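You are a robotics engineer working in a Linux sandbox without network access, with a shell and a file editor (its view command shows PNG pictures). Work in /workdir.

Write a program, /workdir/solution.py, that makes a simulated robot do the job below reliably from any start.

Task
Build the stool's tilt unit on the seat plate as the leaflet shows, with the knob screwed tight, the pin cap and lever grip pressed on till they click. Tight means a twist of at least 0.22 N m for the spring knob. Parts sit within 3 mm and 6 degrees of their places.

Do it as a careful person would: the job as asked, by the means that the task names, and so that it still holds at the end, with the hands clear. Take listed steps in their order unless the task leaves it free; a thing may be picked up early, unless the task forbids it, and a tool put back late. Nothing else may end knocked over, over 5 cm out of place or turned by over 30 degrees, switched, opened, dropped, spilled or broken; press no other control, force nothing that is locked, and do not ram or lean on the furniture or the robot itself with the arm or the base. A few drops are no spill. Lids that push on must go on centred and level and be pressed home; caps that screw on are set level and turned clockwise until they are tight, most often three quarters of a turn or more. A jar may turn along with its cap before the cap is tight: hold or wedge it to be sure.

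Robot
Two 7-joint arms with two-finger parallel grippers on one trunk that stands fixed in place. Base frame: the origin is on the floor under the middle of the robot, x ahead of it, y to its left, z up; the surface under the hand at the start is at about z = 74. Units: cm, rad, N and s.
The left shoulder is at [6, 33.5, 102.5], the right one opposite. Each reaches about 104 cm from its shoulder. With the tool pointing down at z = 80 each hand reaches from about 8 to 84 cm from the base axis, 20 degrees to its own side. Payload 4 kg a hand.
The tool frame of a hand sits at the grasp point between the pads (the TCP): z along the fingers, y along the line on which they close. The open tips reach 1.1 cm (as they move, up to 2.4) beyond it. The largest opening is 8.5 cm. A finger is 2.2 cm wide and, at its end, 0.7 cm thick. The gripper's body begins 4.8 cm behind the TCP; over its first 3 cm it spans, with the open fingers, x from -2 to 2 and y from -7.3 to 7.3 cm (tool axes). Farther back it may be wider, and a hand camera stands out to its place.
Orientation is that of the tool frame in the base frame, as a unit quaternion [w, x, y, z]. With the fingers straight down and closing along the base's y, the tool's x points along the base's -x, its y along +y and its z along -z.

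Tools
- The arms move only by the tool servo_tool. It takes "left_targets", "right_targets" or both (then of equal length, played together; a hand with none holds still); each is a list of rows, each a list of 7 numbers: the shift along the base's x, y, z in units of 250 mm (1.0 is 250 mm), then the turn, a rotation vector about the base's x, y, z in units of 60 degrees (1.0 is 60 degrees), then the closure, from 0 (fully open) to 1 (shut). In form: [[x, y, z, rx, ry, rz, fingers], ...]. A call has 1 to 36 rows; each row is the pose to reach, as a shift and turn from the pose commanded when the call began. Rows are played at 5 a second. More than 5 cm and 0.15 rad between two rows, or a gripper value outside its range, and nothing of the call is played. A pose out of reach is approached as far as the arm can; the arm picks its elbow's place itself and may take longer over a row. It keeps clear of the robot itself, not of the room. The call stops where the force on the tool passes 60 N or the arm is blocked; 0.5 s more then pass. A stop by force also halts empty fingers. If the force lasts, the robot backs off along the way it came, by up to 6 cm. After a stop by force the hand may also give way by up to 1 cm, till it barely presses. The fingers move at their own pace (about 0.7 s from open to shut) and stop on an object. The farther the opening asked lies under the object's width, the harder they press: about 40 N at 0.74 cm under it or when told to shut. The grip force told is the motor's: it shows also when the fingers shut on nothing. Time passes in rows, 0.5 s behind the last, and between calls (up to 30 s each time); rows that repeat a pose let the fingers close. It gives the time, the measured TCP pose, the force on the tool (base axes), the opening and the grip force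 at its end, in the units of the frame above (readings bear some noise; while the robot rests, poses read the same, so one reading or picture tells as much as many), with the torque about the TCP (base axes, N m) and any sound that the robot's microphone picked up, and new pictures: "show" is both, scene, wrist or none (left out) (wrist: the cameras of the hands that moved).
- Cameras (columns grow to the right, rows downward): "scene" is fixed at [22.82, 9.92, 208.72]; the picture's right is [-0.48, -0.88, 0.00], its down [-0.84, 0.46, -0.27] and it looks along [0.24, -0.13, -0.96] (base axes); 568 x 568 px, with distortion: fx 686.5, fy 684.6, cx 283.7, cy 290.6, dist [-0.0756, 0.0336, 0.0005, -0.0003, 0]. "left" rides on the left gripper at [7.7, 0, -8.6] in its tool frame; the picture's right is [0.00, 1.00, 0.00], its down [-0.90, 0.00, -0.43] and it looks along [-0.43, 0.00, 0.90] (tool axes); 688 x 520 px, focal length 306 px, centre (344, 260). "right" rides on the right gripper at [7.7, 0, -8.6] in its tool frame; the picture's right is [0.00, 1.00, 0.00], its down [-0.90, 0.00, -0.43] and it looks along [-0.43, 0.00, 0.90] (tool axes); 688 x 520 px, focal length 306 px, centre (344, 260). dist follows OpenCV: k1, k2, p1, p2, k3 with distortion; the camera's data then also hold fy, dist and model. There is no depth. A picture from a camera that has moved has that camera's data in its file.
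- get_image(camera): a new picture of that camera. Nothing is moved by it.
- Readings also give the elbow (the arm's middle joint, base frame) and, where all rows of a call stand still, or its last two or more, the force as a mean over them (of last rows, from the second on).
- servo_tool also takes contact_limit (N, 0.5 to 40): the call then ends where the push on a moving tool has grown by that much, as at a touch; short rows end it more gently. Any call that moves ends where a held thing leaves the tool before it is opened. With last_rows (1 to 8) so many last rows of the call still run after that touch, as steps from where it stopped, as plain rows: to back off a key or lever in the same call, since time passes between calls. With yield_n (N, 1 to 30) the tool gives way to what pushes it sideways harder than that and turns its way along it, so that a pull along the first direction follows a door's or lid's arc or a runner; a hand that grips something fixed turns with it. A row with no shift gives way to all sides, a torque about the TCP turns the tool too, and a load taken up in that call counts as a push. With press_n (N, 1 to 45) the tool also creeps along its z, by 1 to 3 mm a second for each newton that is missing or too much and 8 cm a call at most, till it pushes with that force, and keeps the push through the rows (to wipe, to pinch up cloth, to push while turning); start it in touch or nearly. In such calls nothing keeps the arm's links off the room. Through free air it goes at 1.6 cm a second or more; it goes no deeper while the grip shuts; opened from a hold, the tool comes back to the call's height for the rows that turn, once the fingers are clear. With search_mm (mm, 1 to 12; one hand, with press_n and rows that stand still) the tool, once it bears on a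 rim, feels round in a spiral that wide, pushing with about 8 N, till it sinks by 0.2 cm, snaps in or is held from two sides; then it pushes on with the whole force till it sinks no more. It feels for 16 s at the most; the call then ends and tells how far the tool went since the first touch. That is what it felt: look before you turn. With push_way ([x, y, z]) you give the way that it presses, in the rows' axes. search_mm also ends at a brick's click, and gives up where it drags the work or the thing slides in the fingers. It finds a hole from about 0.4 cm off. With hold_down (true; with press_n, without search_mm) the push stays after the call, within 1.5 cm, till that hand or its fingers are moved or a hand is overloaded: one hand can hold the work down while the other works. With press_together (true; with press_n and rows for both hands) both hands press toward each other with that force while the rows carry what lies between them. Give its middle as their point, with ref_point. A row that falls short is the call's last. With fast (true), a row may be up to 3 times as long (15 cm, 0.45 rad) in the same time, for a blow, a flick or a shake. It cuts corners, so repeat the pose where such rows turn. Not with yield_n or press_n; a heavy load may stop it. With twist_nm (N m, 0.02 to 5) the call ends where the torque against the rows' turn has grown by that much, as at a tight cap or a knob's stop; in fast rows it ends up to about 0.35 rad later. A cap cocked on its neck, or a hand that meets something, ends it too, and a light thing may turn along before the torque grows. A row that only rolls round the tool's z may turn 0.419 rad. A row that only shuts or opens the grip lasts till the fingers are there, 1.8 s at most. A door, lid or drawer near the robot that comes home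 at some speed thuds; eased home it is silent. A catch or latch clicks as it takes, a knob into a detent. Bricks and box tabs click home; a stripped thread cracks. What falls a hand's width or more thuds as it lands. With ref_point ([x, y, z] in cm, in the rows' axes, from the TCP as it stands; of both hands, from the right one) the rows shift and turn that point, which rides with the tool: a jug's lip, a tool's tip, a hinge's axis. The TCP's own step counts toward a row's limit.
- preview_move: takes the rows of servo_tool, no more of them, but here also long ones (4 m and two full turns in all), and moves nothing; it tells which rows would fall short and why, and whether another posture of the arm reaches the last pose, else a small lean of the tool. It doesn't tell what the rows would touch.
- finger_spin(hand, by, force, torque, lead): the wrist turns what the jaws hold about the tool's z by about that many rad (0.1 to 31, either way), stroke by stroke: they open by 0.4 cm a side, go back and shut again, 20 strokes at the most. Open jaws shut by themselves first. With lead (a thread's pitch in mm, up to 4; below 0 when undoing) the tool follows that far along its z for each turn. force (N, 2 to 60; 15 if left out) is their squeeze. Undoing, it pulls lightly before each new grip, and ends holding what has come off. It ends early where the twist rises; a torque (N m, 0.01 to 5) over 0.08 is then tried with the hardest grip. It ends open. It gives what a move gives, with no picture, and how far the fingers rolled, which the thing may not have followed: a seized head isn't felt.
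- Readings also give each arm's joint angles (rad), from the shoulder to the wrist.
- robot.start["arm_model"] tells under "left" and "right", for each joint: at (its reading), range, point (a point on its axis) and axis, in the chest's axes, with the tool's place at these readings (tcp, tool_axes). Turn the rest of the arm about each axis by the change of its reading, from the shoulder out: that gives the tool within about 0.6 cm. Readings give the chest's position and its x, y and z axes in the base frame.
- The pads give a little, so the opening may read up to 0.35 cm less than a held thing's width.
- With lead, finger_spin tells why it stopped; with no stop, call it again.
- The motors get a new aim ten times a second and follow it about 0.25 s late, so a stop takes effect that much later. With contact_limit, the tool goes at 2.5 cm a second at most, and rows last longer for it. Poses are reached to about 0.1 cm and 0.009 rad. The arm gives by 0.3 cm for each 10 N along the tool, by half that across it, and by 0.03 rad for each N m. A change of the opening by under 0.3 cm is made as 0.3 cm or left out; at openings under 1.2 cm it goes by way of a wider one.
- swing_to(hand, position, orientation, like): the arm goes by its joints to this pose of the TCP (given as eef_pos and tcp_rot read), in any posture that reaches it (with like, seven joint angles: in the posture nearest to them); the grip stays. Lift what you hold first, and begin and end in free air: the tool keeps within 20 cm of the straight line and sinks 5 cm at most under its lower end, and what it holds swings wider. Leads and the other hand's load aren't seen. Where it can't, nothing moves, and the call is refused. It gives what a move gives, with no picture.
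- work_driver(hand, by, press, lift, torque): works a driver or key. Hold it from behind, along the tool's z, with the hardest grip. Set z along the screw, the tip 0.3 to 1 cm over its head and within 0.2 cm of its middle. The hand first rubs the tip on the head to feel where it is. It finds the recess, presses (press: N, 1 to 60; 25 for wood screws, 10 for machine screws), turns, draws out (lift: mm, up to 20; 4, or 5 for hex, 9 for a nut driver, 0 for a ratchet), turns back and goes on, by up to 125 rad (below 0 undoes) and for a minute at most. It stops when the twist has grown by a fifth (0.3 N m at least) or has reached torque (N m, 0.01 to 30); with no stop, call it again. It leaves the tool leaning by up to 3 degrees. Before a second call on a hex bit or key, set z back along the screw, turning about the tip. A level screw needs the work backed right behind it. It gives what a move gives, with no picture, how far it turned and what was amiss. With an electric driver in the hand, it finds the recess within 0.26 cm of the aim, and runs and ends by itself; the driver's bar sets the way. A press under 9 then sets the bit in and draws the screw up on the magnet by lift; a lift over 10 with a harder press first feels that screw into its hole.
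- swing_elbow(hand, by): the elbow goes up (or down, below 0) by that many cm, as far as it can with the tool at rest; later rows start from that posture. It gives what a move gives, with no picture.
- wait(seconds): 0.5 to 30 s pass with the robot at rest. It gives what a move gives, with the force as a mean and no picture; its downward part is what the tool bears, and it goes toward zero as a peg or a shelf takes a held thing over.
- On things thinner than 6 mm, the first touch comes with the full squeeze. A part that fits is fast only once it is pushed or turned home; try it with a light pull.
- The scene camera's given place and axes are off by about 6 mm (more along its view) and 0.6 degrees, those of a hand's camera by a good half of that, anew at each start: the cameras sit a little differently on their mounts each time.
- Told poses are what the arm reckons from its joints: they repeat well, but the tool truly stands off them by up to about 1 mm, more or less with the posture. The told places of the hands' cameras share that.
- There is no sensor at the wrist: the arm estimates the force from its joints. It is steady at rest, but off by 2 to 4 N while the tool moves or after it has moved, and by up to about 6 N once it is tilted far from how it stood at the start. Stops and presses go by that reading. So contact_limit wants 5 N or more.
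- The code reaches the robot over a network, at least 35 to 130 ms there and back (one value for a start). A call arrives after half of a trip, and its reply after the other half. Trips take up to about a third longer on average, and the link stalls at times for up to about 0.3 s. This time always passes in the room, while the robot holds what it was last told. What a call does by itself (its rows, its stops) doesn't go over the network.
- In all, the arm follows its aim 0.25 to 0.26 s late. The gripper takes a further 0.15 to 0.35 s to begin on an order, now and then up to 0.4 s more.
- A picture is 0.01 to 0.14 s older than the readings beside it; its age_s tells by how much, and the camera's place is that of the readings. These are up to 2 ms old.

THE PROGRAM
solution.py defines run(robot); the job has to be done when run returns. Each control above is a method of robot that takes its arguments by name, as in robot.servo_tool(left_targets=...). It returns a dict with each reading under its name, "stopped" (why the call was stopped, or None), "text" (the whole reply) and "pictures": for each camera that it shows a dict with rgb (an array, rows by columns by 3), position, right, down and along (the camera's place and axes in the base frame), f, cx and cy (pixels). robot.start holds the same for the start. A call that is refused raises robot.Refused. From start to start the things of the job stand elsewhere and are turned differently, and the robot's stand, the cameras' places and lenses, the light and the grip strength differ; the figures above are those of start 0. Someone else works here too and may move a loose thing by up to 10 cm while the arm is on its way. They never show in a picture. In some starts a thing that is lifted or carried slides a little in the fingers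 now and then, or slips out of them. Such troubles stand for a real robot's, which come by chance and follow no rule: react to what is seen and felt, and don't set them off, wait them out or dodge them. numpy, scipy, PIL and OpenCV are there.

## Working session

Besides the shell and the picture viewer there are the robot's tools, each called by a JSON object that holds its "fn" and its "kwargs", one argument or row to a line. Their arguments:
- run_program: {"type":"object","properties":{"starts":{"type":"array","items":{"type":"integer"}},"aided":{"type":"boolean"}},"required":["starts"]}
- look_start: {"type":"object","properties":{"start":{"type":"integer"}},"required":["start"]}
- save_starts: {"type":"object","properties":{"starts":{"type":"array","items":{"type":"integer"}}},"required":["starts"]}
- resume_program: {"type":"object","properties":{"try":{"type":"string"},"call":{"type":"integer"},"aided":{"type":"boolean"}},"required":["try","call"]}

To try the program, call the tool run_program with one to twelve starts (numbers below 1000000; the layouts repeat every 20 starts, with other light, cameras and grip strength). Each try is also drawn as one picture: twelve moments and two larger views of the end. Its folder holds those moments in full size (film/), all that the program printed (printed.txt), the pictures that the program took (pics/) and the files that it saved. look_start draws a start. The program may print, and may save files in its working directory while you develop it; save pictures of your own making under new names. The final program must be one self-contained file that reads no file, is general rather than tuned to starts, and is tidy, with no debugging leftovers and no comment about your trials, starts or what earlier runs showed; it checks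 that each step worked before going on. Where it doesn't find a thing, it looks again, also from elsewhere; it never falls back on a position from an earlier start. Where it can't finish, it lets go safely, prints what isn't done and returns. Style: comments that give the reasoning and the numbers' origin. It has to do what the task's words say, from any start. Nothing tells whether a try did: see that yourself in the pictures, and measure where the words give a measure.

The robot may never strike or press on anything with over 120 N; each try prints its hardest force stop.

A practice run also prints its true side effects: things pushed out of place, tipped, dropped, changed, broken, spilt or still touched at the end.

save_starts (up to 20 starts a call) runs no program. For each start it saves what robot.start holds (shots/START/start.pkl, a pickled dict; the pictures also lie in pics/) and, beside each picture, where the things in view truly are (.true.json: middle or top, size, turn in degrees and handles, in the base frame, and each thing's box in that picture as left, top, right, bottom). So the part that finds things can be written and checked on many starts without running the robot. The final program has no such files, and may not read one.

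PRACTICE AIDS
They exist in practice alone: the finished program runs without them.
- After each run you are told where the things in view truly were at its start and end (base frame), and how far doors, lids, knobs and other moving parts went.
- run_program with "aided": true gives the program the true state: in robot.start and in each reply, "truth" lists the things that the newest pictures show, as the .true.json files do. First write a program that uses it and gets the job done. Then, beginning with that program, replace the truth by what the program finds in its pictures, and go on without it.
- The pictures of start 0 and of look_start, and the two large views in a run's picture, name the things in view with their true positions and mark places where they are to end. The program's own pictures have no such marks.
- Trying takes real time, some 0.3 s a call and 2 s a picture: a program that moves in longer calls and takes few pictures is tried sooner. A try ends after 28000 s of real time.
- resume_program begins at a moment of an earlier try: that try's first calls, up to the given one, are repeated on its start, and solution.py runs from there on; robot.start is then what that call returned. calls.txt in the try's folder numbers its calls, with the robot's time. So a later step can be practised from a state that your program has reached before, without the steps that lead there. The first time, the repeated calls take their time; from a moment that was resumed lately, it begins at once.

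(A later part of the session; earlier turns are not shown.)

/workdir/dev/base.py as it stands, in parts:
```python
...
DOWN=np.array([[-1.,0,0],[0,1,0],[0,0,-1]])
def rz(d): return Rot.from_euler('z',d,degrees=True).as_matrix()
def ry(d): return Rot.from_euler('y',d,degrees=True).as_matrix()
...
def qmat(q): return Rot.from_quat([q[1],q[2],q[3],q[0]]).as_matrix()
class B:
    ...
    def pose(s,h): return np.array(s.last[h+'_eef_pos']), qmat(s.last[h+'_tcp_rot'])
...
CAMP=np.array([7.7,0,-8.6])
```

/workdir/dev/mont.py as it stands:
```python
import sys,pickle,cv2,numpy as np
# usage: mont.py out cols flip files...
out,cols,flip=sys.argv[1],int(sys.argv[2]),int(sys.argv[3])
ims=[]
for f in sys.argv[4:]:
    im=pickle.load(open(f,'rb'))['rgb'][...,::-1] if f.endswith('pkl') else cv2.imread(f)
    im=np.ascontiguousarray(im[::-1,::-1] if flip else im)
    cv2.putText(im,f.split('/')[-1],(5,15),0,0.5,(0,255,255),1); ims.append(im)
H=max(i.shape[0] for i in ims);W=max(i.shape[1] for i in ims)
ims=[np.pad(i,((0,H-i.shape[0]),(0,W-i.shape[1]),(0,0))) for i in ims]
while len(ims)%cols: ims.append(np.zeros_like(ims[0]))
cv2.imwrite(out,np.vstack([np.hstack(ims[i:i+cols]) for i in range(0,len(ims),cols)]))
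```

```bash
cd /workdir
cat >> dev/base.py <<'E'
def orient(yaw,lean=(0,0)):
    # lean: the fingers point that many degrees toward +x, +y
    return Rot.from_rotvec(np.radians([lean[1],-lean[0],0])).as_matrix()@rz(yaw)@DOWN
class B2(B):
    def __init__(s,robot):
        super().__init__(robot); s.o={'left':np.zeros(3),'right':np.zeros(3)}
    def go(s,h,p=None,yaw=None,lean=None,g=None,step=4.0,**kw):
        p0,R0=s.pose(h); p=p0 if p is None else np.array(p,float)
        o0=s.o[h]; o1=np.array([o0[0] if yaw is None else yaw,*(o0[1:] if lean is None else lean)],float)
        if g is not None: s.g[h]=g
        n=max(1,int(np.ceil(max(np.linalg.norm(p-p0)/step,np.linalg.norm(o1-o0)/7.5))))
        path=[(p0+(p-p0)*k/n,orient((o0+(o1-o0)*k/n)[0],(o0+(o1-o0)*k/n)[1:])) for k in range(1,n+1)]
        for i in range(0,n,18):
            pa,Ra=s.pose(h)
            rows=[list((q-pa)/25)+list(Rot.from_matrix(R@Ra.T).as_rotvec()/(np.pi/3))+[s.g[h]] for q,R in path[i:i+18]]
            s.last=s.r.servo_tool(**{h+'_targets':rows},**kw)
            if s.last['stopped']: print('STOP',s.last['stopped']); break
        s.o[h]=o1
        pe,Re=s.pose(h); e=np.linalg.norm(pe-p); a=np.degrees(Rot.from_matrix(Re@path[-1][1].T).magnitude())
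        if e>0.25 or a>1: print('short',h,np.round(p,2),pe,round(a,1),s.last[h+'_joint angles'])
        return s.last
    def look(s,h,target,dist,yaw,lean=(0,0),name=None,up=12):
        R=orient(yaw,lean); d=R@ry(up)@np.array([-0.43,0,0.9]); d/=np.linalg.norm(d)
        s.go(h,np.array(target)-d*dist-R@CAMP,yaw,lean)
        return s.snap(h,name)
    def snap(s,h,name):
        r=s.r.get_image(camera=h); p=r['pictures'][h]
        rd={k:v for k,v in s.last.items() if k not in('pictures','text','truth')}
        pickle.dump(dict(p,truth=r.get('truth'),rd=rd,hand=h),open(name+'.pkl','wb'))
        return p
E
cat > solution.py <<'E'
import sys; sys.path.insert(0,'/workdir/dev')
from base import *
def run(robot):
    b=B2(robot)
    O=np.array([t for t in robot.start['truth'] if t['name']=='seat plate'][0]['centre']); O[2]=74.9
    r=robot.get_image(camera='left'); print(r.keys(), r['text'])
    r=robot.preview_move(left_targets=[[0,0,0,0,0,2,0],[0,0,0,0,0,4,0],[2,0,0,0,0,4,0]]); print({k:v for k,v in r.items() if k!='pictures'})
    r=robot.preview_move(left_targets=[[0,0,0,0,0,-1,0]]); print(r['text'])
    r=robot.preview_move(left_targets=[[0,0,0,0,0,1,0]]); print(r['text'])
    for h,o,sg in (('left','right',1),('right','left',-1)):
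        b.go(o,[42,-45*sg,104],0,(0,0))
        b.go(h,[55,10*sg,102])
        for i,(yaw,lean,d) in enumerate([(0,(5,0),30),(0,(25,-10),32),(45,(10,-10),30),(90,(15,-10),30),(135,(25,-15),30),(180,(30,-15),30),(225,(25,-25),30),(270,(15,-20),30),(90,(10,-30),30),(0,(10,0),36)]):
            b.look(h,O,d,yaw*sg,(lean[0],lean[1]*sg),f'cal_{h}_{i}')
            print(h,i,b.last[h+'_eef_pos'],b.last[h+'_joint angles'],b.last[h+'_elbow'])
        b.go(h,[O[0]-16,O[1],95],0,(0,0)); b.go(h,[O[0]-18,O[1],82],0,(0,0))
        for g in (0,.2,.4,.5,.6,.7,.8,.9,1,0):
            b.go(h,g=g); b.last=robot.wait(seconds=0.5); b.snap(h,f'fing_{h}_{g}'); print(g,b.last[h+'_gripper_width'],b.last[h+'_grasp_force'])
        b.go(h,[O[0]-18,O[1],100])
    # the left hand seen by the right one
    b.go('right',[50,-35,100],0,(0,0)); b.go('left',[55,8,95],0,(0,0))
    b.go('right',[55,-22,100],-270,(0,0)); b.go('right',[55,-12,104],-270,(0,60))
    for yaw in (0,90):
        for g in (0,0.6,1):
            b.go('left',yaw=yaw,g=g); b.last=robot.wait(seconds=0.5); b.snap('right',f'side_{yaw}_{g}')
E
```

```text
(no output)
```

{"fn": "run_program", "kwargs": {
  "starts": [0],
  "aided": true
}}

```text
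start 0: the program ran to its end; ended at 146 s after 139 calls; force stops 0; side effects: none; picture: runs/005_start0/film.png
truly, at the start (base frame, cm): rubber stop middle [53.5, 20.5, 75.4], turned 138.0 degrees; rubber stop middle [50.4, 16.1, 75.4], turned -109.0 degrees; rubber stop middle [53.9, 7.4, 75.4], turned 81.0 degrees; rocker housing middle [63.7, 24.9, 76.4], turned -90.0 degrees; pivot pin middle [79.1, 21.3, 76.8], turned 0.0 degrees; lift sleeve middle [51.9, -10.2, 76.9], turned -55.0 degrees; spring seat middle [49.9, -29.6, 75.6], turned -66.0 degrees; coil spring middle [66.8, -22.9, 76.9], turned 150.0 degrees; spring disc middle [81.7, -16.1, 76.0], turned -90.0 degrees; lever rod middle [54.2, -20.1, 76.8], turned -180.0 degrees; pin cap middle [59.6, -25.3, 76.8], turned 0.0 degrees; spring knob middle [81.3, -28.3, 76.2], turned -4.0 degrees; lever grip middle [59.6, -16.0, 76.8], turned 0.0 degrees; seat plate middle [68.2, -0.1, 80.3], turned -90.0 degrees; tilt kit board middle [79.2, -0.1, 75.4], turned -90.0 degrees; orange t-shirt middle [70.3, -49.9, 76.4], its own corners (two of the hem, then the upper outer ends) [[51.5, -50.3, 74.2], [67.8, -47.2, 74.1], [60.3, -41.3, 74.1], [69.7, -61.8, 76.5]], the middle of its top edge [69.7, -45.8, 78.8], 21% lying open
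truly, at the end (base frame, cm): rubber stop middle [53.5, 20.5, 75.4], turned 138.0 degrees; rubber stop middle [50.4, 16.1, 75.4], turned -109.0 degrees; rubber stop middle [53.9, 7.4, 75.4], turned 81.0 degrees; rocker housing middle [63.7, 24.9, 76.4], turned -90.0 degrees; pivot pin middle [79.1, 21.3, 76.8], turned 0.0 degrees; lift sleeve middle [51.9, -10.2, 76.9], turned -55.0 degrees; spring seat middle [49.9, -29.6, 75.6], turned -66.0 degrees; coil spring middle [66.8, -22.9, 76.9], turned 150.0 degrees; spring disc middle [81.7, -16.1, 76.0], turned -90.0 degrees; lever rod middle [54.2, -20.1, 76.8], turned -180.0 degrees; spring knob middle [81.3, -28.3, 76.2], turned -4.0 degrees; lever grip middle [59.6, -16.0, 76.8], turned 0.0 degrees; seat plate middle [68.2, -0.1, 80.3], turned -90.0 degrees; tilt kit board middle [79.2, -0.1, 75.4], turned -90.0 degrees; tilt leaflet middle [98.1, -0.1, 88.2], turned -90.0 degrees
p_z': 81.6, 'own_corners': [[51.5, -50.3, 74.2], [67.8, -47.2, 74.1], [60.3, -41.3, 74.1], [69.7, -61.8, 76.5]], 'lies_open': 0.21, 'neck': [69.7, -45.8, 78.8]}]}
every row is in reach
every row is in reach
left 0 [67.05, -0.19, 95.44] [0.408, 1.061, -0.532, 0.478, 0.511, 1.592, 2.506] [39.81, 19.1, 123.3]
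left 1 [59.03, 3.81, 95.13] [0.122, 0.586, -0.648, 1.627, 0.752, 0.668, 2.012] [28.89, 30.9, 137.7]
left 2 [65.04, 3.87, 94.75] [0.157, 0.82, -0.586, 1.082, 0.401, 1.11, 1.684] [36.3, 28.91, 131.4]
left 3 [63.01, 4.1, 94.39] [0.236, 0.682, -0.384, 1.318, 0.279, 0.871, 0.923] [31.67, 27.41, 135.3]
left 4 [59.11, 5.56, 92.6] [0.333, 0.513, -0.169, 1.742, 0.103, 0.387, 0.239] [25.61, 26.8, 139.2]
left 5 [57.51, 4.89, 91.64] [0.599, 0.482, 0.122, 1.88, -0.152, 0.202, -0.367] [22.4, 22.41, 139.72]
left 6 [59.29, 7.81, 91.72] [0.131, 0.522, -0.232, 1.848, -0.616, 0.278, -0.531] [26.8, 30.79, 138.99]
left 7 [62.94, 6.22, 93.78] [0.478, 0.616, 0.262, 1.464, -0.579, 0.798, -1.506] [28.02, 22.21, 136.7]
left 8 [64.76, 10.7, 92.05] [-0.237, 0.812, -0.682, 1.395, 0.005, 0.764, 1.37] [35.18, 40.81, 131.7]
left 9 [62.91, -0.05, 100.82] [0.339, 0.866, -0.681, 0.796, 0.623, 1.478, 2.33] [36.21, 23.12, 130.07]
0 8.5 0.0
0.2 6.83 0.0
0.4 5.11 0.0
0.5 4.25 0.1
0.6 3.43 0.0
0.7 2.54 0.0
0.8 1.72 0.1
0.9 0.86 0.1
1 0.0 31.7
0 8.46 0.1
right 0 [67.1, -0.12, 95.56] [0.34, 1.108, -0.909, 0.492, 0.846, 1.639, 2.419] [41.48, -21.2, 121.7]
right 1 [59.01, -3.9, 95.06] [-0.042, 0.702, -0.974, 1.627, 1.047, 0.826, 1.819] [32.71, -34.9, 134.91]
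right 2 [65.06, -4.11, 94.79] [0.03, 0.916, -0.929, 1.079, 0.693, 1.194, 1.534] [39.1, -32.8, 128.5]
right 3 [62.97, -4.35, 94.32] [0.07, 0.763, -0.726, 1.304, 0.586, 0.955, 0.723] [34.81, -31.69, 133.21]
right 4 [59.19, -5.7, 92.58] [0.148, 0.552, -0.447, 1.733, 0.492, 0.429, -0.089] [27.71, -30.41, 138.49]
right 5 [57.41, -5.06, 91.72] [0.466, 0.48, -0.061, 1.883, 0.281, 0.201, -0.775] [23.49, -24.81, 139.79]
right 6 [59.28, -8.02, 91.59] [-0.033, 0.56, -0.469, 1.845, -0.119, 0.229, -0.983] [28.08, -34.31, 138.3]
right 7 [62.96, -6.45, 93.87] [0.264, 0.616, -0.086, 1.452, -0.286, 0.735, -1.707] [29.61, -27.18, 136.89]
right 8 [64.82, -10.89, 92.12] [-0.384, 0.955, -1.049, 1.388, 0.461, 0.817, 1.047] [37.22, -46.5, 127.3]
right 9 [62.99, -0.11, 100.71] [0.26, 0.955, -1.031, 0.785, 0.92, 1.58, 2.227] [39.12, -25.09, 127.2]
0 8.5 0.0
0.2 6.83 0.0
0.4 5.11 0.0
0.5 4.21 0.0
0.6 3.39 0.0
0.7 2.54 0.1
0.8 1.72 0.0
0.9 0.86 0.0
1 0.0 28.3
0 8.5 0.2
```

```bash
cd /workdir; d=runs/005_start0; head -c 5000 $d/printed.txt | cut -c1-900 | head -12; python3 dev/mont.py pics/a.png 3 0 $d/side_{0,90}_{0,0.6,1}.pkl; python3 dev/mont.py pics/b.png 3 1 $d/cal_left_{0,3,5}.pkl $d/fing_left_{0,0.6,1}.pkl
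```

```text
dict_keys(['stopped', 'text', 'taken', 'truth', 'pictures']) taken
{'stopped': None, 'text': 'left hand would fall short: row 3 (row 3: joint 4 at its end (1 is at the shoulder); short by 31.5 cm and 0.0 rad; no clear posture reaches the last pose from here)', 'left hand would fall short': 'row 3 (row 3: joint 4 at its end (1 is at the shoulder); short by 31.5 cm and 0.0 rad; no clear posture reaches the last pose from here)', 'truth': [{'name': 'rubber stop', 'centre': [53.5, 20.5, 75.4], 'size': [2.0, 2.0, 1.0], 'yaw': 138.0, 'tilt': 0, 'foot_top_z': [74.9, 75.9]}, {'name': 'rubber stop', 'centre': [50.4, 16.1, 75.4], 'size': [2.0, 2.0, 1.0], 'yaw': -109.0, 'tilt': 0, 'foot_top_z': [74.9, 75.9]}, {'name': 'rubber stop', 'centre': [53.9, 7.4, 75.4], 'size': [2.0, 2.0, 1.0], 'yaw': 81.0, 'tilt': 0, 'foot_top_z': [74.9, 75.9]}, {'name': 'rocker housing', 'centre': [63.7, 24.9, 76.4], 'size': [5.2, 17.0, 3.0], 'yaw': -90.0, 'tilt': 0, 'foot_top_z': [74.9,
every row is in reach
every row is in reach
left 0 [67.05, -0.19, 95.44] [0.408, 1.061, -0.532, 0.478, 0.511, 1.592, 2.506] [39.81, 19.1, 123.3]
left 1 [59.03, 3.81, 95.13] [0.122, 0.586, -0.648, 1.627, 0.752, 0.668, 2.012] [28.89, 30.9, 137.7]
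left 2 [65.04, 3.87, 94.75] [0.157, 0.82, -0.586, 1.082, 0.401, 1.11, 1.684] [36.3, 28.91, 131.4]
left 3 [63.01, 4.1, 94.39] [0.236, 0.682, -0.384, 1.318, 0.279, 0.871, 0.923] [31.67, 27.41, 135.3]
left 4 [59.11, 5.56, 92.6] [0.333, 0.513, -0.169, 1.742, 0.103, 0.387, 0.239] [25.61, 26.8, 139.2]
left 5 [57.51, 4.89, 91.64] [0.599, 0.482, 0.122, 1.88, -0.152, 0.202, -0.367] [22.4, 22.41, 139.72]
left 6 [59.29, 7.81, 91.72] [0.131, 0.522, -0.232, 1.848, -0.616, 0.278, -0.531] [26.8, 30.79, 138.99]
left 7 [62.94, 6.22, 93.78] [0.478, 0.616, 0.262, 1.464, -0.579, 0.798, -1.506] [28.02, 22.21, 136.7]
```

View /workdir/pics/a.png

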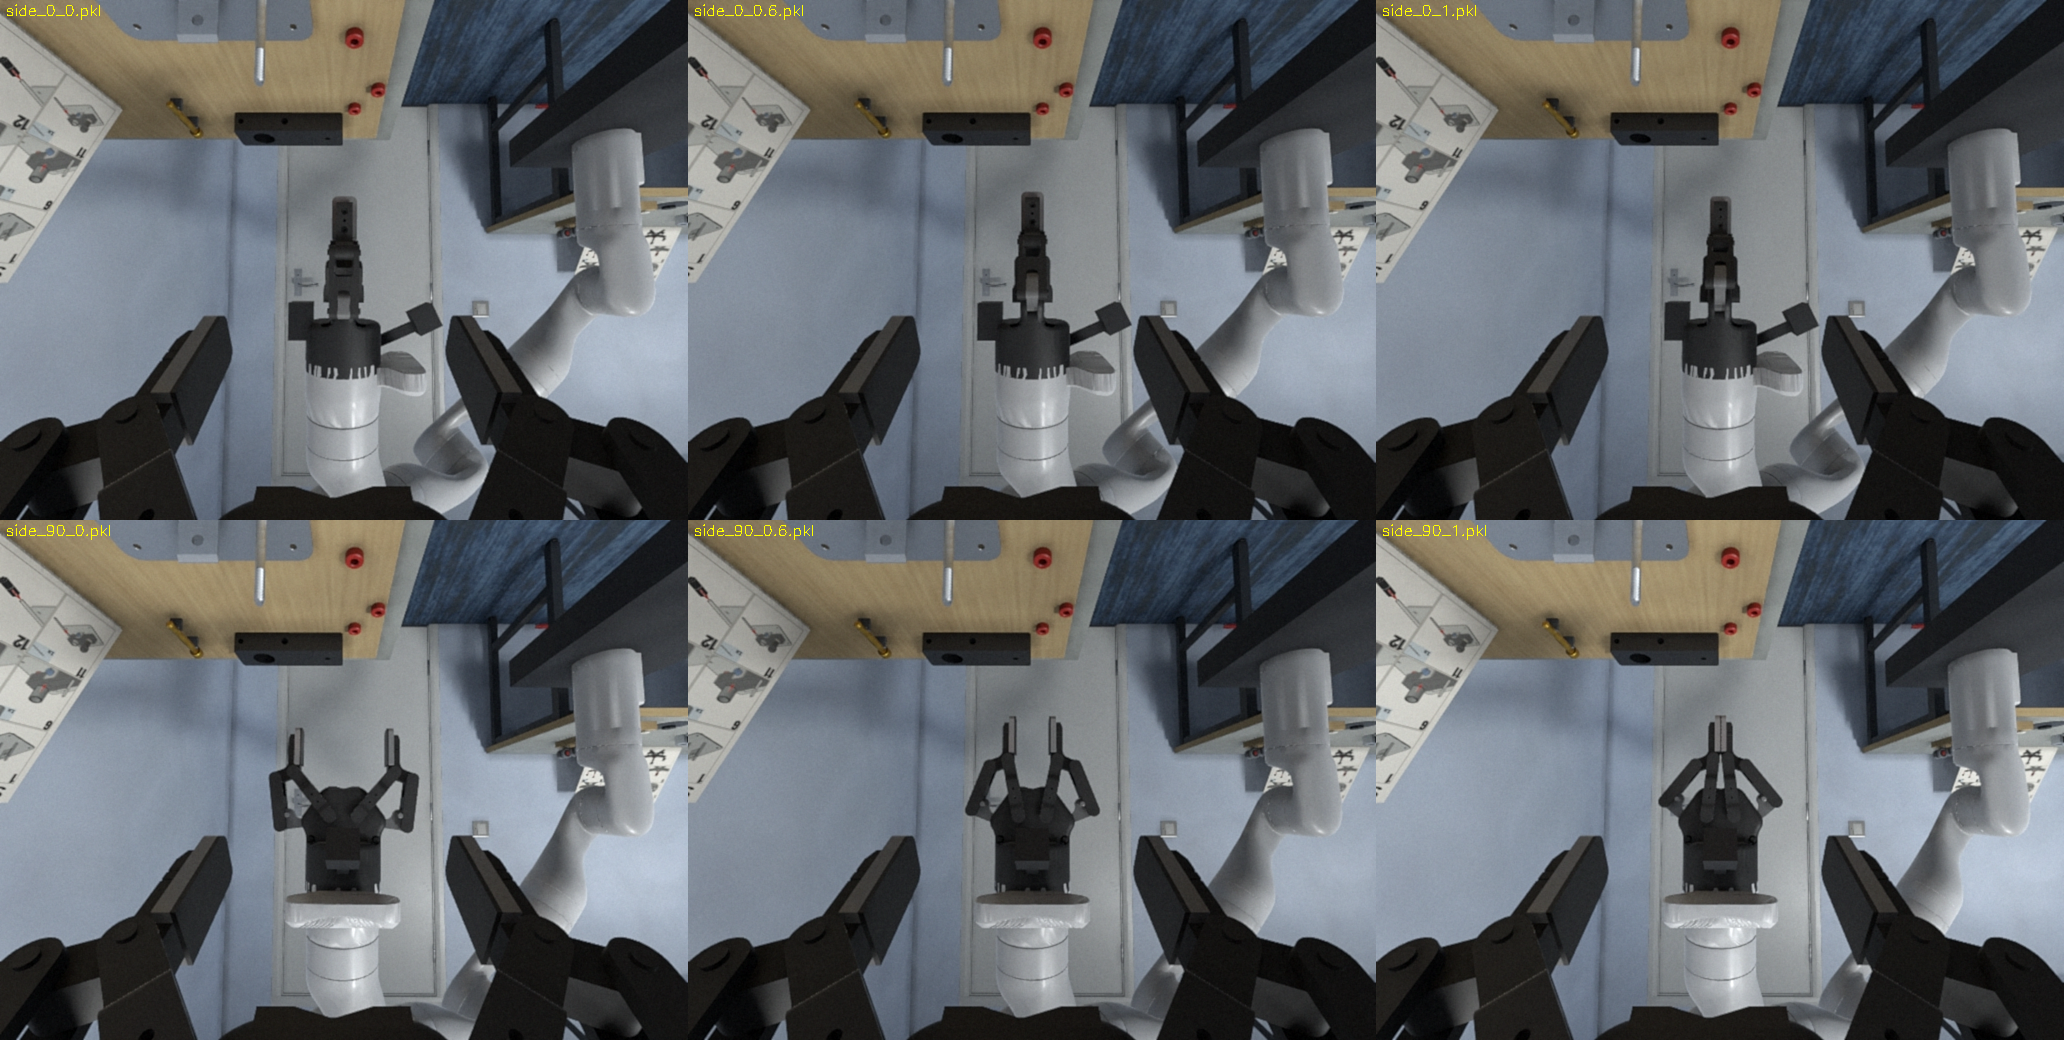

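View /workdir/pics/b.png

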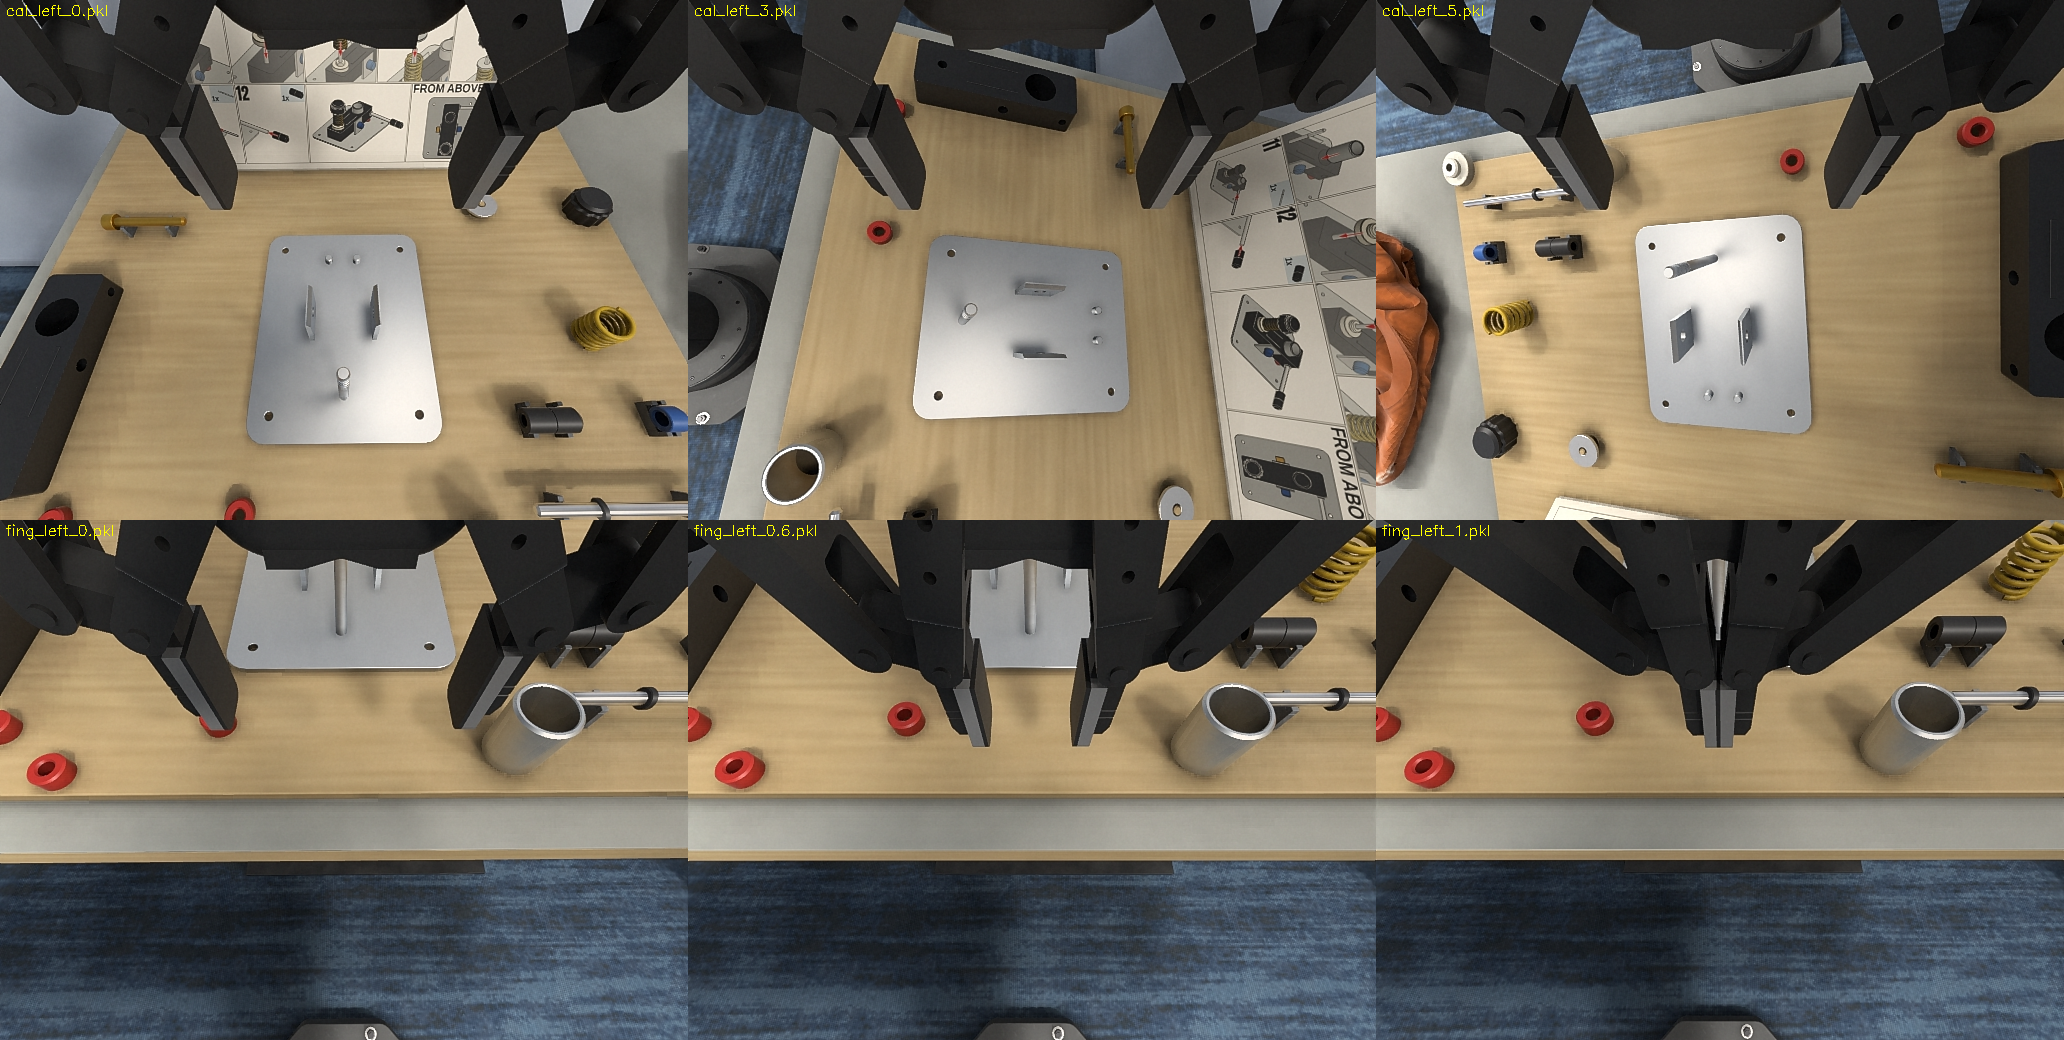

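```bash
cd /workdir; cat > t2.py <<'E'
import sys; sys.path.insert(0,'dev')
from base import *
import glob
# nominal mount
A=[];Bq=[]
for f in glob.glob('runs/005_start0/cal_*.pkl'):
    p=pickle.load(open(f,'rb')); h=p['hand']; R=qmat(p['rd'][h+'_tcp_rot']); t=np.array(p['rd'][h+'_eef_pos'])
    Rc=np.array([p['right'],p['down'],p['along']]).T
    A.append(R.T@(p['position']-t)); Bq.append(R.T@Rc)
print(np.mean(A,0),np.std(A,0)); print(np.mean(Bq,0), np.degrees(np.arctan2(-np.mean(Bq,0)[0,2],np.mean(Bq,0)[2,2])))
def rect(f,o,u,v,s=25,n=(600,500)):
    p=pickle.load(open(f,'rb')); Rc=np.array([p['right'],p['down'],p['along']]).T
    a,b=np.meshgrid((np.arange(n[0])-n[0]/2)/s,(np.arange(n[1])-n[1]/2)/s)
    X=(np.array(o)+a[...,None]*np.array(u)+b[...,None]*np.array(v)-p['position'])@Rc
    im=cv2.remap(p['rgb'],(X[...,0]/X[...,2]*p['f']+p['cx']-.5).astype('f4'),(X[...,1]/X[...,2]*p['f']+p['cy']-.5).astype('f4'),cv2.INTER_CUBIC)
    for i in range(0,n[0],s):
        for j in range(0,n[1],s): im[j:j+2,i:i+2]=(255,0,0) if i!=n[0]//2 and j!=n[1]//2 else (0,0,255)
    return im
ims=[rect('runs/005_start0/cal_left_0.pkl',[68.2,-.1,75.3],[1,0,0],[0,-1,0]),rect('runs/005_start0/cal_left_8.pkl',[68.2,2.7,77.9],[1,0,0],[0,0,-1]),rect('runs/005_start0/side_0_0.pkl',[55,8,101],[1,0,0],[0,0,-1]),rect('runs/005_start0/side_90_0.6.pkl',[55,8,101],[1,0,0],[0,0,-1])]
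cv2.imwrite('pics/a.png',np.vstack([np.hstack(ims[:2]),np.hstack(ims[2:])])[...,::-1])
E
python3 t2.py
```

```text
[ 7.67509634 -0.01180971 -8.55588085] [0.04714275 0.04473288 0.04394563]
[[ 3.46290618e-04 -9.02634573e-01 -4.30411151e-01]
 [ 1.00001124e+00  3.65344366e-04  1.66447847e-05]
 [ 1.37722952e-04 -4.30409182e-01  9.02631815e-01]] 25.49368359175826
```

View /workdir/pics/a.png

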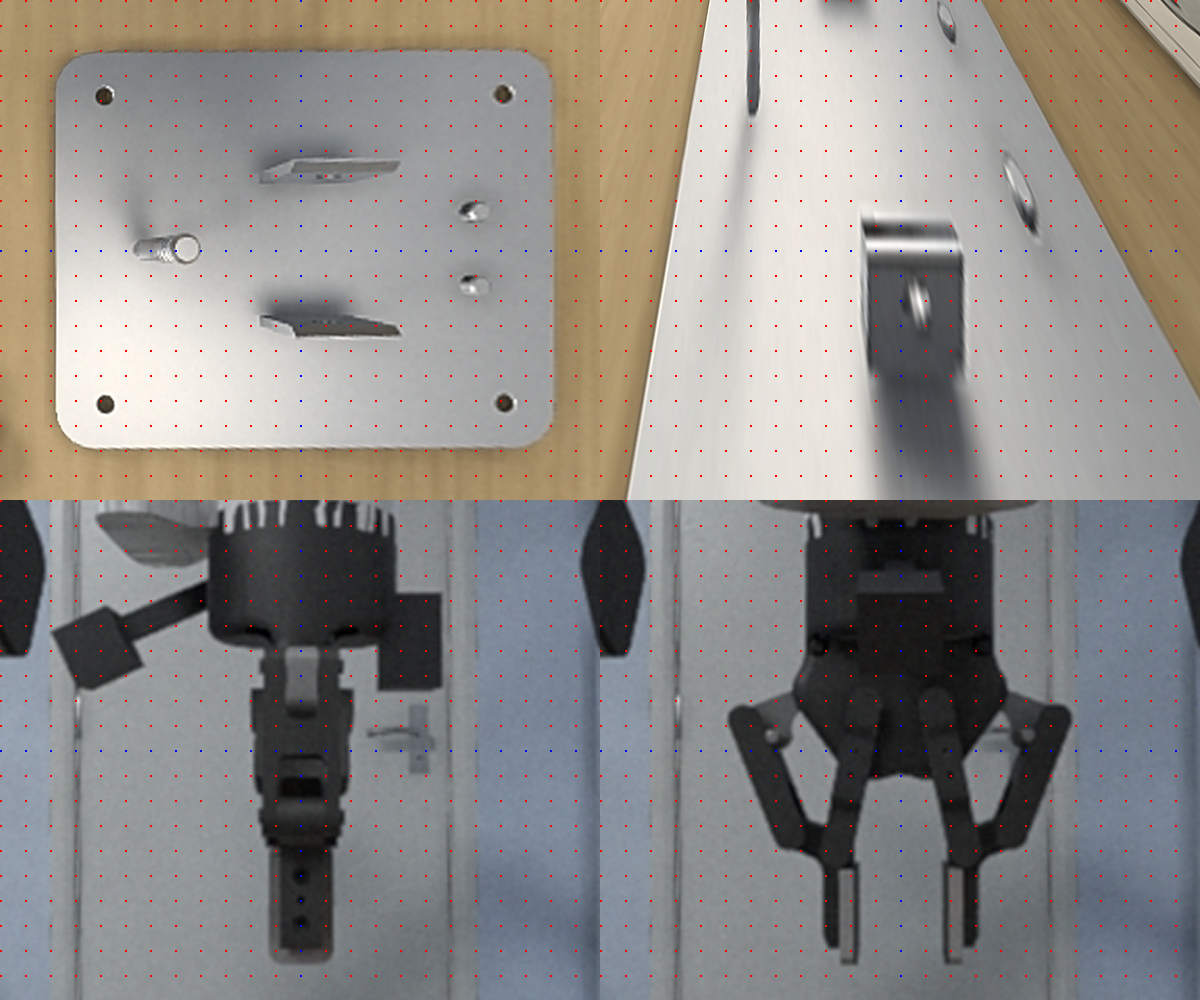

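```bash
cd /workdir; cat > dev/eng.py <<'E'
import numpy as np, cv2, pickle
from scipy.spatial.transform import Rotation as Rot
def unit(v): v=np.asarray(v,float); return v/np.linalg.norm(v,axis=-1,keepdims=True)
def pose(p=(0,0,0),R=None):
    T=np.eye(4); T[:3,3]=p
    if R is not None: T[:3,:3]=R
    return T
def turn(v): return Rot.from_rotvec(v).as_matrix()
def twist(x): return pose(x[:3],turn(x[3:]))
def apply(T,X): return np.asarray(X)@T[:3,:3].T+T[:3,3]
inv=np.linalg.inv
MOUNT=pose([7.68,0,-8.56],turn([0,-np.radians(25.5),0])@np.array([[0,-1,0],[1,0,0],[0,0,1.]]))
ALONG_Y=turn([-np.pi/2,0,0])
class Piece:
    def __init__(s,profile,at=(0,0,0),R=None,a=0,b=0,hole=False,crease=True,n=40):
        s.prof=np.array(profile,float); s.T=pose(at,R); s.Ti=inv(s.T); s.a,s.b,s.hole,s.crease,s.n=a,b,hole,crease,n
    def contains(s,X,shrink):
        x,y,z=np.moveaxis(apply(s.Ti,X),-1,0)
        m=-shrink if s.hole else shrink
        r=np.hypot(np.maximum(abs(x)-s.a,0),np.maximum(abs(y)-s.b,0))
        rad=np.interp(z-m,s.prof[:,1],s.prof[:,0]); rad2=np.interp(z+m,s.prof[:,1],s.prof[:,0])
        rr=np.maximum(rad,rad2) if s.hole else np.minimum(rad,rad2)
        return (z>s.prof[0,1]+m)&(z<s.prof[-1,1]-m)&(r<np.maximum(rr-m,1e-6))
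    def edges(s,ref=None):
        """rows: point, tangent, normal 1, normal 2, length, crease"""
        ref=ref or s; step=0.15; out=[]
        ang=(np.arange(s.n)+.5)*2*np.pi/s.n
        d=np.c_[np.cos(ang),np.sin(ang)]; c=np.sign(d)*[s.a,s.b]
        ring=[(d,c,np.full(s.n,np.nan))]
        for k,(h,h0) in enumerate(((s.a,ref.a),(s.b,ref.b))):
            if h0>0:
                m=int(2*h0/step)+1; t=(np.arange(m)+.5)/m*2*h-h
                for sg in (1,-1):
                    dd=np.zeros((m,2)); dd[:,1-k]=sg; cc=dd*[s.a,s.b]; cc[:,k]=t
                    ring.append((dd,cc,np.full(m,2*h/m)))
        D,C,L=(np.concatenate(q) for q in zip(*ring))
        seg=np.diff(s.prof,axis=0); nrm=unit(np.c_[seg[:,1],-seg[:,0]])*(-1 if s.hole else 1)
        nrm=np.vstack([[0,-1],nrm,[0,1]])
        n3=lambda d,n:np.c_[d*n[0],np.full(len(d),n[1])]
        for i,(r,z) in enumerate(s.prof):
            out.append(np.c_[C+D*r,np.full(len(D),z),-D[:,1],D[:,0],0*L.clip(0,0) if 0 else np.zeros(len(D)),n3(D,nrm[i]),n3(D,nrm[i+1]),np.where(np.isnan(L),2*np.pi*r/s.n,L),np.full(len(D),s.crease and nrm[i]@nrm[i+1]<.5)])
        if not s.hole:
            h=np.pi/s.n; d1=np.c_[np.cos(ang-h),np.sin(ang-h)]; d2=np.c_[np.cos(ang+h),np.sin(ang+h)]
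            for i,(dr,dz) in enumerate(seg):
                m=int(round((ref.prof[i+1,1]-ref.prof[i,1])/step))
                for t in (np.arange(m)+.5)/max(m,1):
                    r,z=s.prof[i]+t*seg[i]
                    out.append(np.c_[c+d*r,np.full(s.n,z),n3(d,unit(seg[i])),n3(d1,nrm[i+1]),n3(d2,nrm[i+1]),np.full(s.n,dz/m),np.zeros(s.n)])
        E=np.vstack(out); E[:,:3]=apply(s.T,E[:,:3])
        for k in (3,6,9): E[:,k:k+3]=E[:,k:k+3]@s.T[:3,:3].T
        return E
class Shape:
    def __init__(s,*pieces,ref=None):
        s.pieces=pieces
        Es=[p.edges(ref.pieces[i] if ref else None) for i,p in enumerate(pieces)]
        s.E=np.vstack(Es); s.idx=np.concatenate([np.full(len(e),i) for i,e in enumerate(Es)])
        s.radius=np.linalg.norm(s.E[:,:3],axis=1).max()
    def contains(s,X,shrink=0.02):
        ins=np.zeros(X.shape[:-1],bool)
        for p in s.pieces:
            ins=ins&~p.contains(X,shrink) if p.hole else ins|p.contains(X,shrink)
        return ins
    def hides(s,X,eye):
        t=np.r_[.1,np.arange(.2,min(2*s.radius,12),.2)]
        return s.contains(X[:,None]+unit(eye-X)[:,None]*t[:,None]).any(1)
    def outline(s,eye):
        v=eye-s.E[:,:3]; f1=(v*s.E[:,6:9]).sum(1)>0; f2=(v*s.E[:,9:12]).sum(1)>0
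        i=np.flatnonzero((f1!=f2)|(f1&f2&(s.E[:,13]>0)))
        i=i[~s.hides(s.E[i,:3],eye)]
        return i,(f1!=f2)[i]
def tip(w): return 1.1+np.sqrt(5.7**2-(w/2-.5)**2)-np.sqrt(5.7**2-3.75**2)
def hand_hulls(w):
    t=tip(w); y=w/2; out=[]
    def slab(x,yz): return np.array([[sx*x,a,b] for a,b in yz for sx in (1,-1)])
    for sg in (1,-1):
        for x,yz in ((1.1,[(y,t),(y+.75,t),(y+1.4,t-.7),(y+1.4,t-3.9),(y,t-3.9)]),(1.95,[(y+.1,t-4),(y+1.4,t-4),(2.2,-8.5),(.6,-8.5)]),(1.5,[(y+1,t-4),(y+3.2,t-4.6),(7.2,-8),(3,-9)])):
            out.append(slab(x,[(sg*a,b) for a,b in yz]))
    out.append(slab(1.8,[(-3.8,-9),(-1.6,-4.8),(1.6,-4.8),(3.8,-9)]))
    return out
class View:
    def __init__(s,p,fix=None):
        if isinstance(p,str): p=pickle.load(open(p,'rb'))
        s.raw=p; s.rgb=p['rgb']; s.hand=p['hand']; s.width=p['rd'][s.hand+'_gripper_width']
        s.img=cv2.GaussianBlur(s.rgb.astype('f4'),(0,0),0.7)
        s.f=p['f']; s.c=np.array([p['cx'],p['cy']])-.5
        u,_,vt=np.linalg.svd(np.array([p['right'],p['down'],p['along']]).T)
        s.told=pose(p['position'],u@vt); s.tool=s.told@inv(MOUNT)
        s.set(np.eye(4) if fix is None else fix)
    def set(s,fix):
        s.T=s.told@fix; s.Ti=inv(s.T); s.mask=np.zeros(s.rgb.shape[:2],'u1')
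        for H in hand_hulls(s.width):
            cv2.fillConvexPoly(s.mask,cv2.convexHull(s.px(apply(s.tool,H)).astype('i4')),1)
        s.mask=cv2.dilate(s.mask,np.ones((9,9),'u1'))
    def px(s,X):
        Y=apply(s.Ti,X); return Y[...,:2]/np.maximum(Y[...,2:],1.)*s.f+s.c
    def free(s,uv):
        h,w=s.mask.shape; u=uv[...,0].round().astype(int); v=uv[...,1].round().astype(int)
        return (u>2)&(v>2)&(u<w-3)&(v<h-3)&(s.mask[v.clip(0,h-1),u.clip(0,w-1)]==0)
    def sample(s,uv): return cv2.remap(s.img,uv.astype('f4'),None,cv2.INTER_LINEAR,borderMode=cv2.BORDER_REPLICATE)
    def match(s,shape,T,reach,others=(),masked=True):
        eye=apply(inv(T),s.T[:3,3]); i,sil=shape.outline(eye)
        X=apply(T,shape.E[i,:3]); uv=s.px(X); tg=(s.px(X+.01*shape.E[i,3:6]@T[:3,:3].T)-uv)*100
        ok=s.free(uv) if masked else np.ones(len(uv),bool)
        for sh,To in others: ok&=~sh.hides(apply(inv(To),X),apply(inv(To),s.T[:3,3]))
        i,sil,X,uv,tg=i[ok],sil[ok],X[ok],uv[ok],tg[ok]
        if not len(i): return None
        ln=np.linalg.norm(tg,axis=1)*shape.E[i,12]; tg=unit(tg); n=np.c_[-tg[:,1],tg[:,0]]
        off=np.arange(-reach-1.5,reach+1.51,.5)
        P=uv[:,None]+off[:,None]*n[:,None]
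        prof=sum(s.sample(P+k*tg[:,None]) for k in (-1,0,1))/3
        g=np.linalg.norm(prof[:,2:]-prof[:,:-2],axis=2); off=off[1:-1]
        peak=(g[:,1:-1]>=g[:,:-2])&(g[:,1:-1]>g[:,2:])
        sc=peak*np.sqrt(g[:,1:-1])*np.exp(-.5*(off[1:-1]/(.7*reach))**2)
        k=sc.argmax(1)+1; a=np.arange(len(k)); g0,g1,g2=g[a,k-1],g[a,k],g[a,k+1]
        d=off[k]+.25*(g2-g0)/np.maximum(2*g1-g0-g2,1e-6)
        st=np.where(sc.max(1)>0,g1,0); d=np.where(st>0,d,0)
        return dict(i=i,sil=sil,X=X,uv=uv,n=n,d=d,st=st,ln=ln,w=np.minimum(ln,3)/3*st**2/(st**2+6**2)*np.where(sil,1,.4))
    def jac(s,m):
        """d(offset)/d(world shift of point)"""
        Y=apply(s.Ti,m['X']); n=m['n']
        return np.c_[n,-(n*Y[:,:2]).sum(1)/Y[:,2]]*(s.f/Y[:,2:])@s.T[:3,:3].T
def draw(v,ms,scale=4,pad=15,box=None,found=False):
    uv=np.vstack([m['uv'] for m in ms])
    x0,y0=np.maximum(uv.min(0)-pad,0).astype(int); x1,y1=(uv.max(0)+pad).astype(int)
    if box: x0,y0,x1,y1=box
    crop=v.rgb[y0:y1,x0:x1]
    if scale>20: scale=scale/max(crop.shape[:2])
    im=cv2.resize(crop,None,fx=scale,fy=scale,interpolation=cv2.INTER_CUBIC)
    im=(255*(im/255.)**.75).astype('u1')
    for m in ms:
        for p,s in zip(m['uv'],m['sil']):
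            q=((p-[x0,y0]+.5)*scale).astype(int); cv2.circle(im,tuple(q),1 if scale>3 else 0,(0,255,0) if s else (255,0,255),-1)
    return im
def sheet(ims,cols,out):
    H=max(i.shape[0] for i in ims);W=max(i.shape[1] for i in ims)
    ims=[np.pad(i,((0,H-i.shape[0]),(0,W-i.shape[1]),(0,0))) for i in ims]
    while len(ims)%cols: ims.append(np.zeros_like(ims[0]))
    cv2.imwrite(out,np.vstack([np.hstack(ims[i:i+cols]) for i in range(0,len(ims),cols)])[...,::-1])
def fit(views,shape,T,reaches=(8,5,3,2,2,1.5),sig=(1,1,1,.05,.05,.05),others=()):
    T=T.copy()
    for r in reaches:
        H=np.diag(1/np.square(sig)); b=np.zeros(6)
        for v in views:
            m=v.match(shape,T,r,others)
            if m is None: continue
            J=v.jac(m); J=np.c_[J,np.cross(m['X']-T[:3,3],J)]; w=m['w']/(1+(m['d']/(.4*r))**2)/.5**2
            H=H+J.T@(J*w[:,None]); b=b+J.T@(w*m['d'])
        x=np.linalg.solve(H,b); T[:3,3]+=x[:3]; T[:3,:3]=turn(x[3:])@T[:3,:3]
    return T,H
def cyl(r,z0,z1,c0=0,c1=None):
    c1=c0 if c1 is None else c1
    return ([(r-c0,z0),(r,z0+c0)] if c0 else [(r,z0)])+([(r,z1-c1),(r-c1,z1)] if c1 else [(r,z1)])
E
cat > t3.py <<'E'
import sys; sys.path.insert(0,'dev')
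from eng import *
def plate():
    P=[Piece(cyl(1.5,0,.4),a=8.5,b=6.5,crease=False)]
    P+=[Piece(cyl(.35,0,.4),at=(8*i,6.2*j,0),hole=True,n=16) for i in (1,-1) for j in (1,-1)]
    return Shape(*P)
S=plate()
for h in ('left','right'):
  for i in range(10):
    v=View(f'runs/005_start0/cal_{h}_{i}.pkl')
    T,H=fit([v],S,pose([68.2,-.1,74.9]),(10,8,5,3,2,2,1.5))
    m=v.match(S,T,2); print(h,i,T[:3,3].round(2),np.degrees(Rot.from_matrix(T[:3,:3]).as_rotvec()).round(2),np.median(abs(m['d'])).round(2),np.sqrt(np.diag(inv(H))).round(3), (v.tool[:3,3]-v.raw['rd'][h+'_eef_pos']).round(2))
    if (h,i) in (('left',0),): a=draw(v,[m],3)
v=View('runs/005_start0/fing_left_0.6.pkl'); b=v.rgb.copy(); b[v.mask>0]//=2; b[v.mask>0,0]+=60
v=View('runs/005_start0/fing_right_0.pkl'); c=v.rgb.copy(); c[v.mask>0]//=2; c[v.mask>0,0]+=60
sheet([a,np.vstack([b[200:],c[200:]])],2,'pics/a.png')
E
python3 t3.py
```

```text
left 0 [ 6.842e+01 -7.000e-02  7.464e+01] [-0.2  -0.64  0.21] 0.13 [0.004 0.007 0.012 0.003 0.002 0.001] [ 0.04  0.04 -0.02]
left 1 [68.64 -0.08 74.72] [-0.05  0.07  0.16] 0.15 [0.01  0.006 0.015 0.002 0.001 0.001] [ 0.01 -0.02 -0.04]
left 2 [ 6.848e+01 -3.000e-02  7.465e+01] [ 0.05 -0.72  0.28] 0.11 [0.004 0.007 0.012 0.003 0.002 0.001] [ 0.09 -0.01  0.02]
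left 3 [68.43  0.   74.64] [-0.01 -0.56  0.28] 0.17 [0.006 0.007 0.013 0.003 0.002 0.001] [ 0.03  0.02 -0.02]
left 4 [ 6.839e+01 -7.000e-02  7.465e+01] [ 0.22 -0.42  0.3 ] 0.07 [0.006 0.006 0.013 0.003 0.002 0.001] [ 0.01 -0.03 -0.03]
left 5 [68.4  -0.12 74.7 ] [ 0.24 -0.18  0.28] 0.15 [0.006 0.005 0.016 0.002 0.002 0.001] [ 0.07 -0.   -0.05]
left 6 [68.37 -0.25 74.68] [ 0.75 -0.13  0.26] 0.11 [0.006 0.009 0.015 0.001 0.002 0.001] [ 0.04  0.03 -0.07]
left 7 [68.41 -0.26 74.75] [ 0.63 -0.17  0.25] 0.17 [0.006 0.009 0.016 0.001 0.002 0.001] [ 0.03  0.03 -0.02]
left 8 [ 6.844e+01 -2.000e-02  7.459e+01] [ 0.52 -0.37  0.39] 0.16 [0.007 0.005 0.014 0.002 0.002 0.001] [ 0.11  0.07 -0.05]
left 9 [ 6.855e+01 -7.000e-02  7.459e+01] [-0.01 -0.75  0.25] 0.09 [0.007 0.008 0.02  0.004 0.002 0.001] [ 0.06 -0.   -0.06]
right 0 [68.22 -0.28 74.93] [ 0.15 -0.27  0.19] 0.14 [0.004 0.007 0.012 0.003 0.002 0.001] [ 0.03 -0.03 -0.  ]
right 1 [68.32 -0.28 74.95] [0.04 0.38 0.23] 0.13 [0.01  0.006 0.015 0.002 0.001 0.001] [ 0.01 -0.1   0.03]
right 2 [68.07 -0.27 74.93] [-0.01 -0.46  0.26] 0.14 [0.005 0.007 0.012 0.003 0.002 0.001] [ 0.03 -0.07  0.05]
right 3 [67.97 -0.12 74.91] [ 0.15 -0.34  0.27] 0.15 [0.006 0.006 0.012 0.003 0.002 0.001] [ 0.03 -0.03  0.05]
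right 4 [6.798e+01 7.000e-02 7.498e+01] [-0.18  0.02  0.18] 0.1 [0.006 0.006 0.013 0.003 0.002 0.001] [ 0.03 -0.03  0.05]
right 5 [68.1   0.09 75.01] [-0.14 -0.09  0.22] 0.14 [0.006 0.005 0.016 0.002 0.002 0.001] [ 0.05 -0.09  0.01]
right 6 [68.24  0.12 75.08] [-0.65 -0.44  0.13] 0.19 [0.007 0.01  0.016 0.001 0.002 0.001] [ 0.08 -0.11  0.04]
right 7 [6.834e+01 1.000e-02 7.500e+01] [-0.74 -0.26  0.2 ] 0.16 [0.006 0.009 0.016 0.001 0.002 0.001] [ 0.07 -0.07  0.01]
right 8 [68.01 -0.14 74.95] [ 0.14 -0.01  0.28] 0.16 [0.007 0.005 0.015 0.002 0.002 0.001] [ 0.05 -0.06  0.  ]
right 9 [68.29 -0.32 74.91] [ 0.45 -0.13  0.21] 0.11 [0.007 0.008 0.019 0.004 0.002 0.001] [ 0.05 -0.05  0.04]
```

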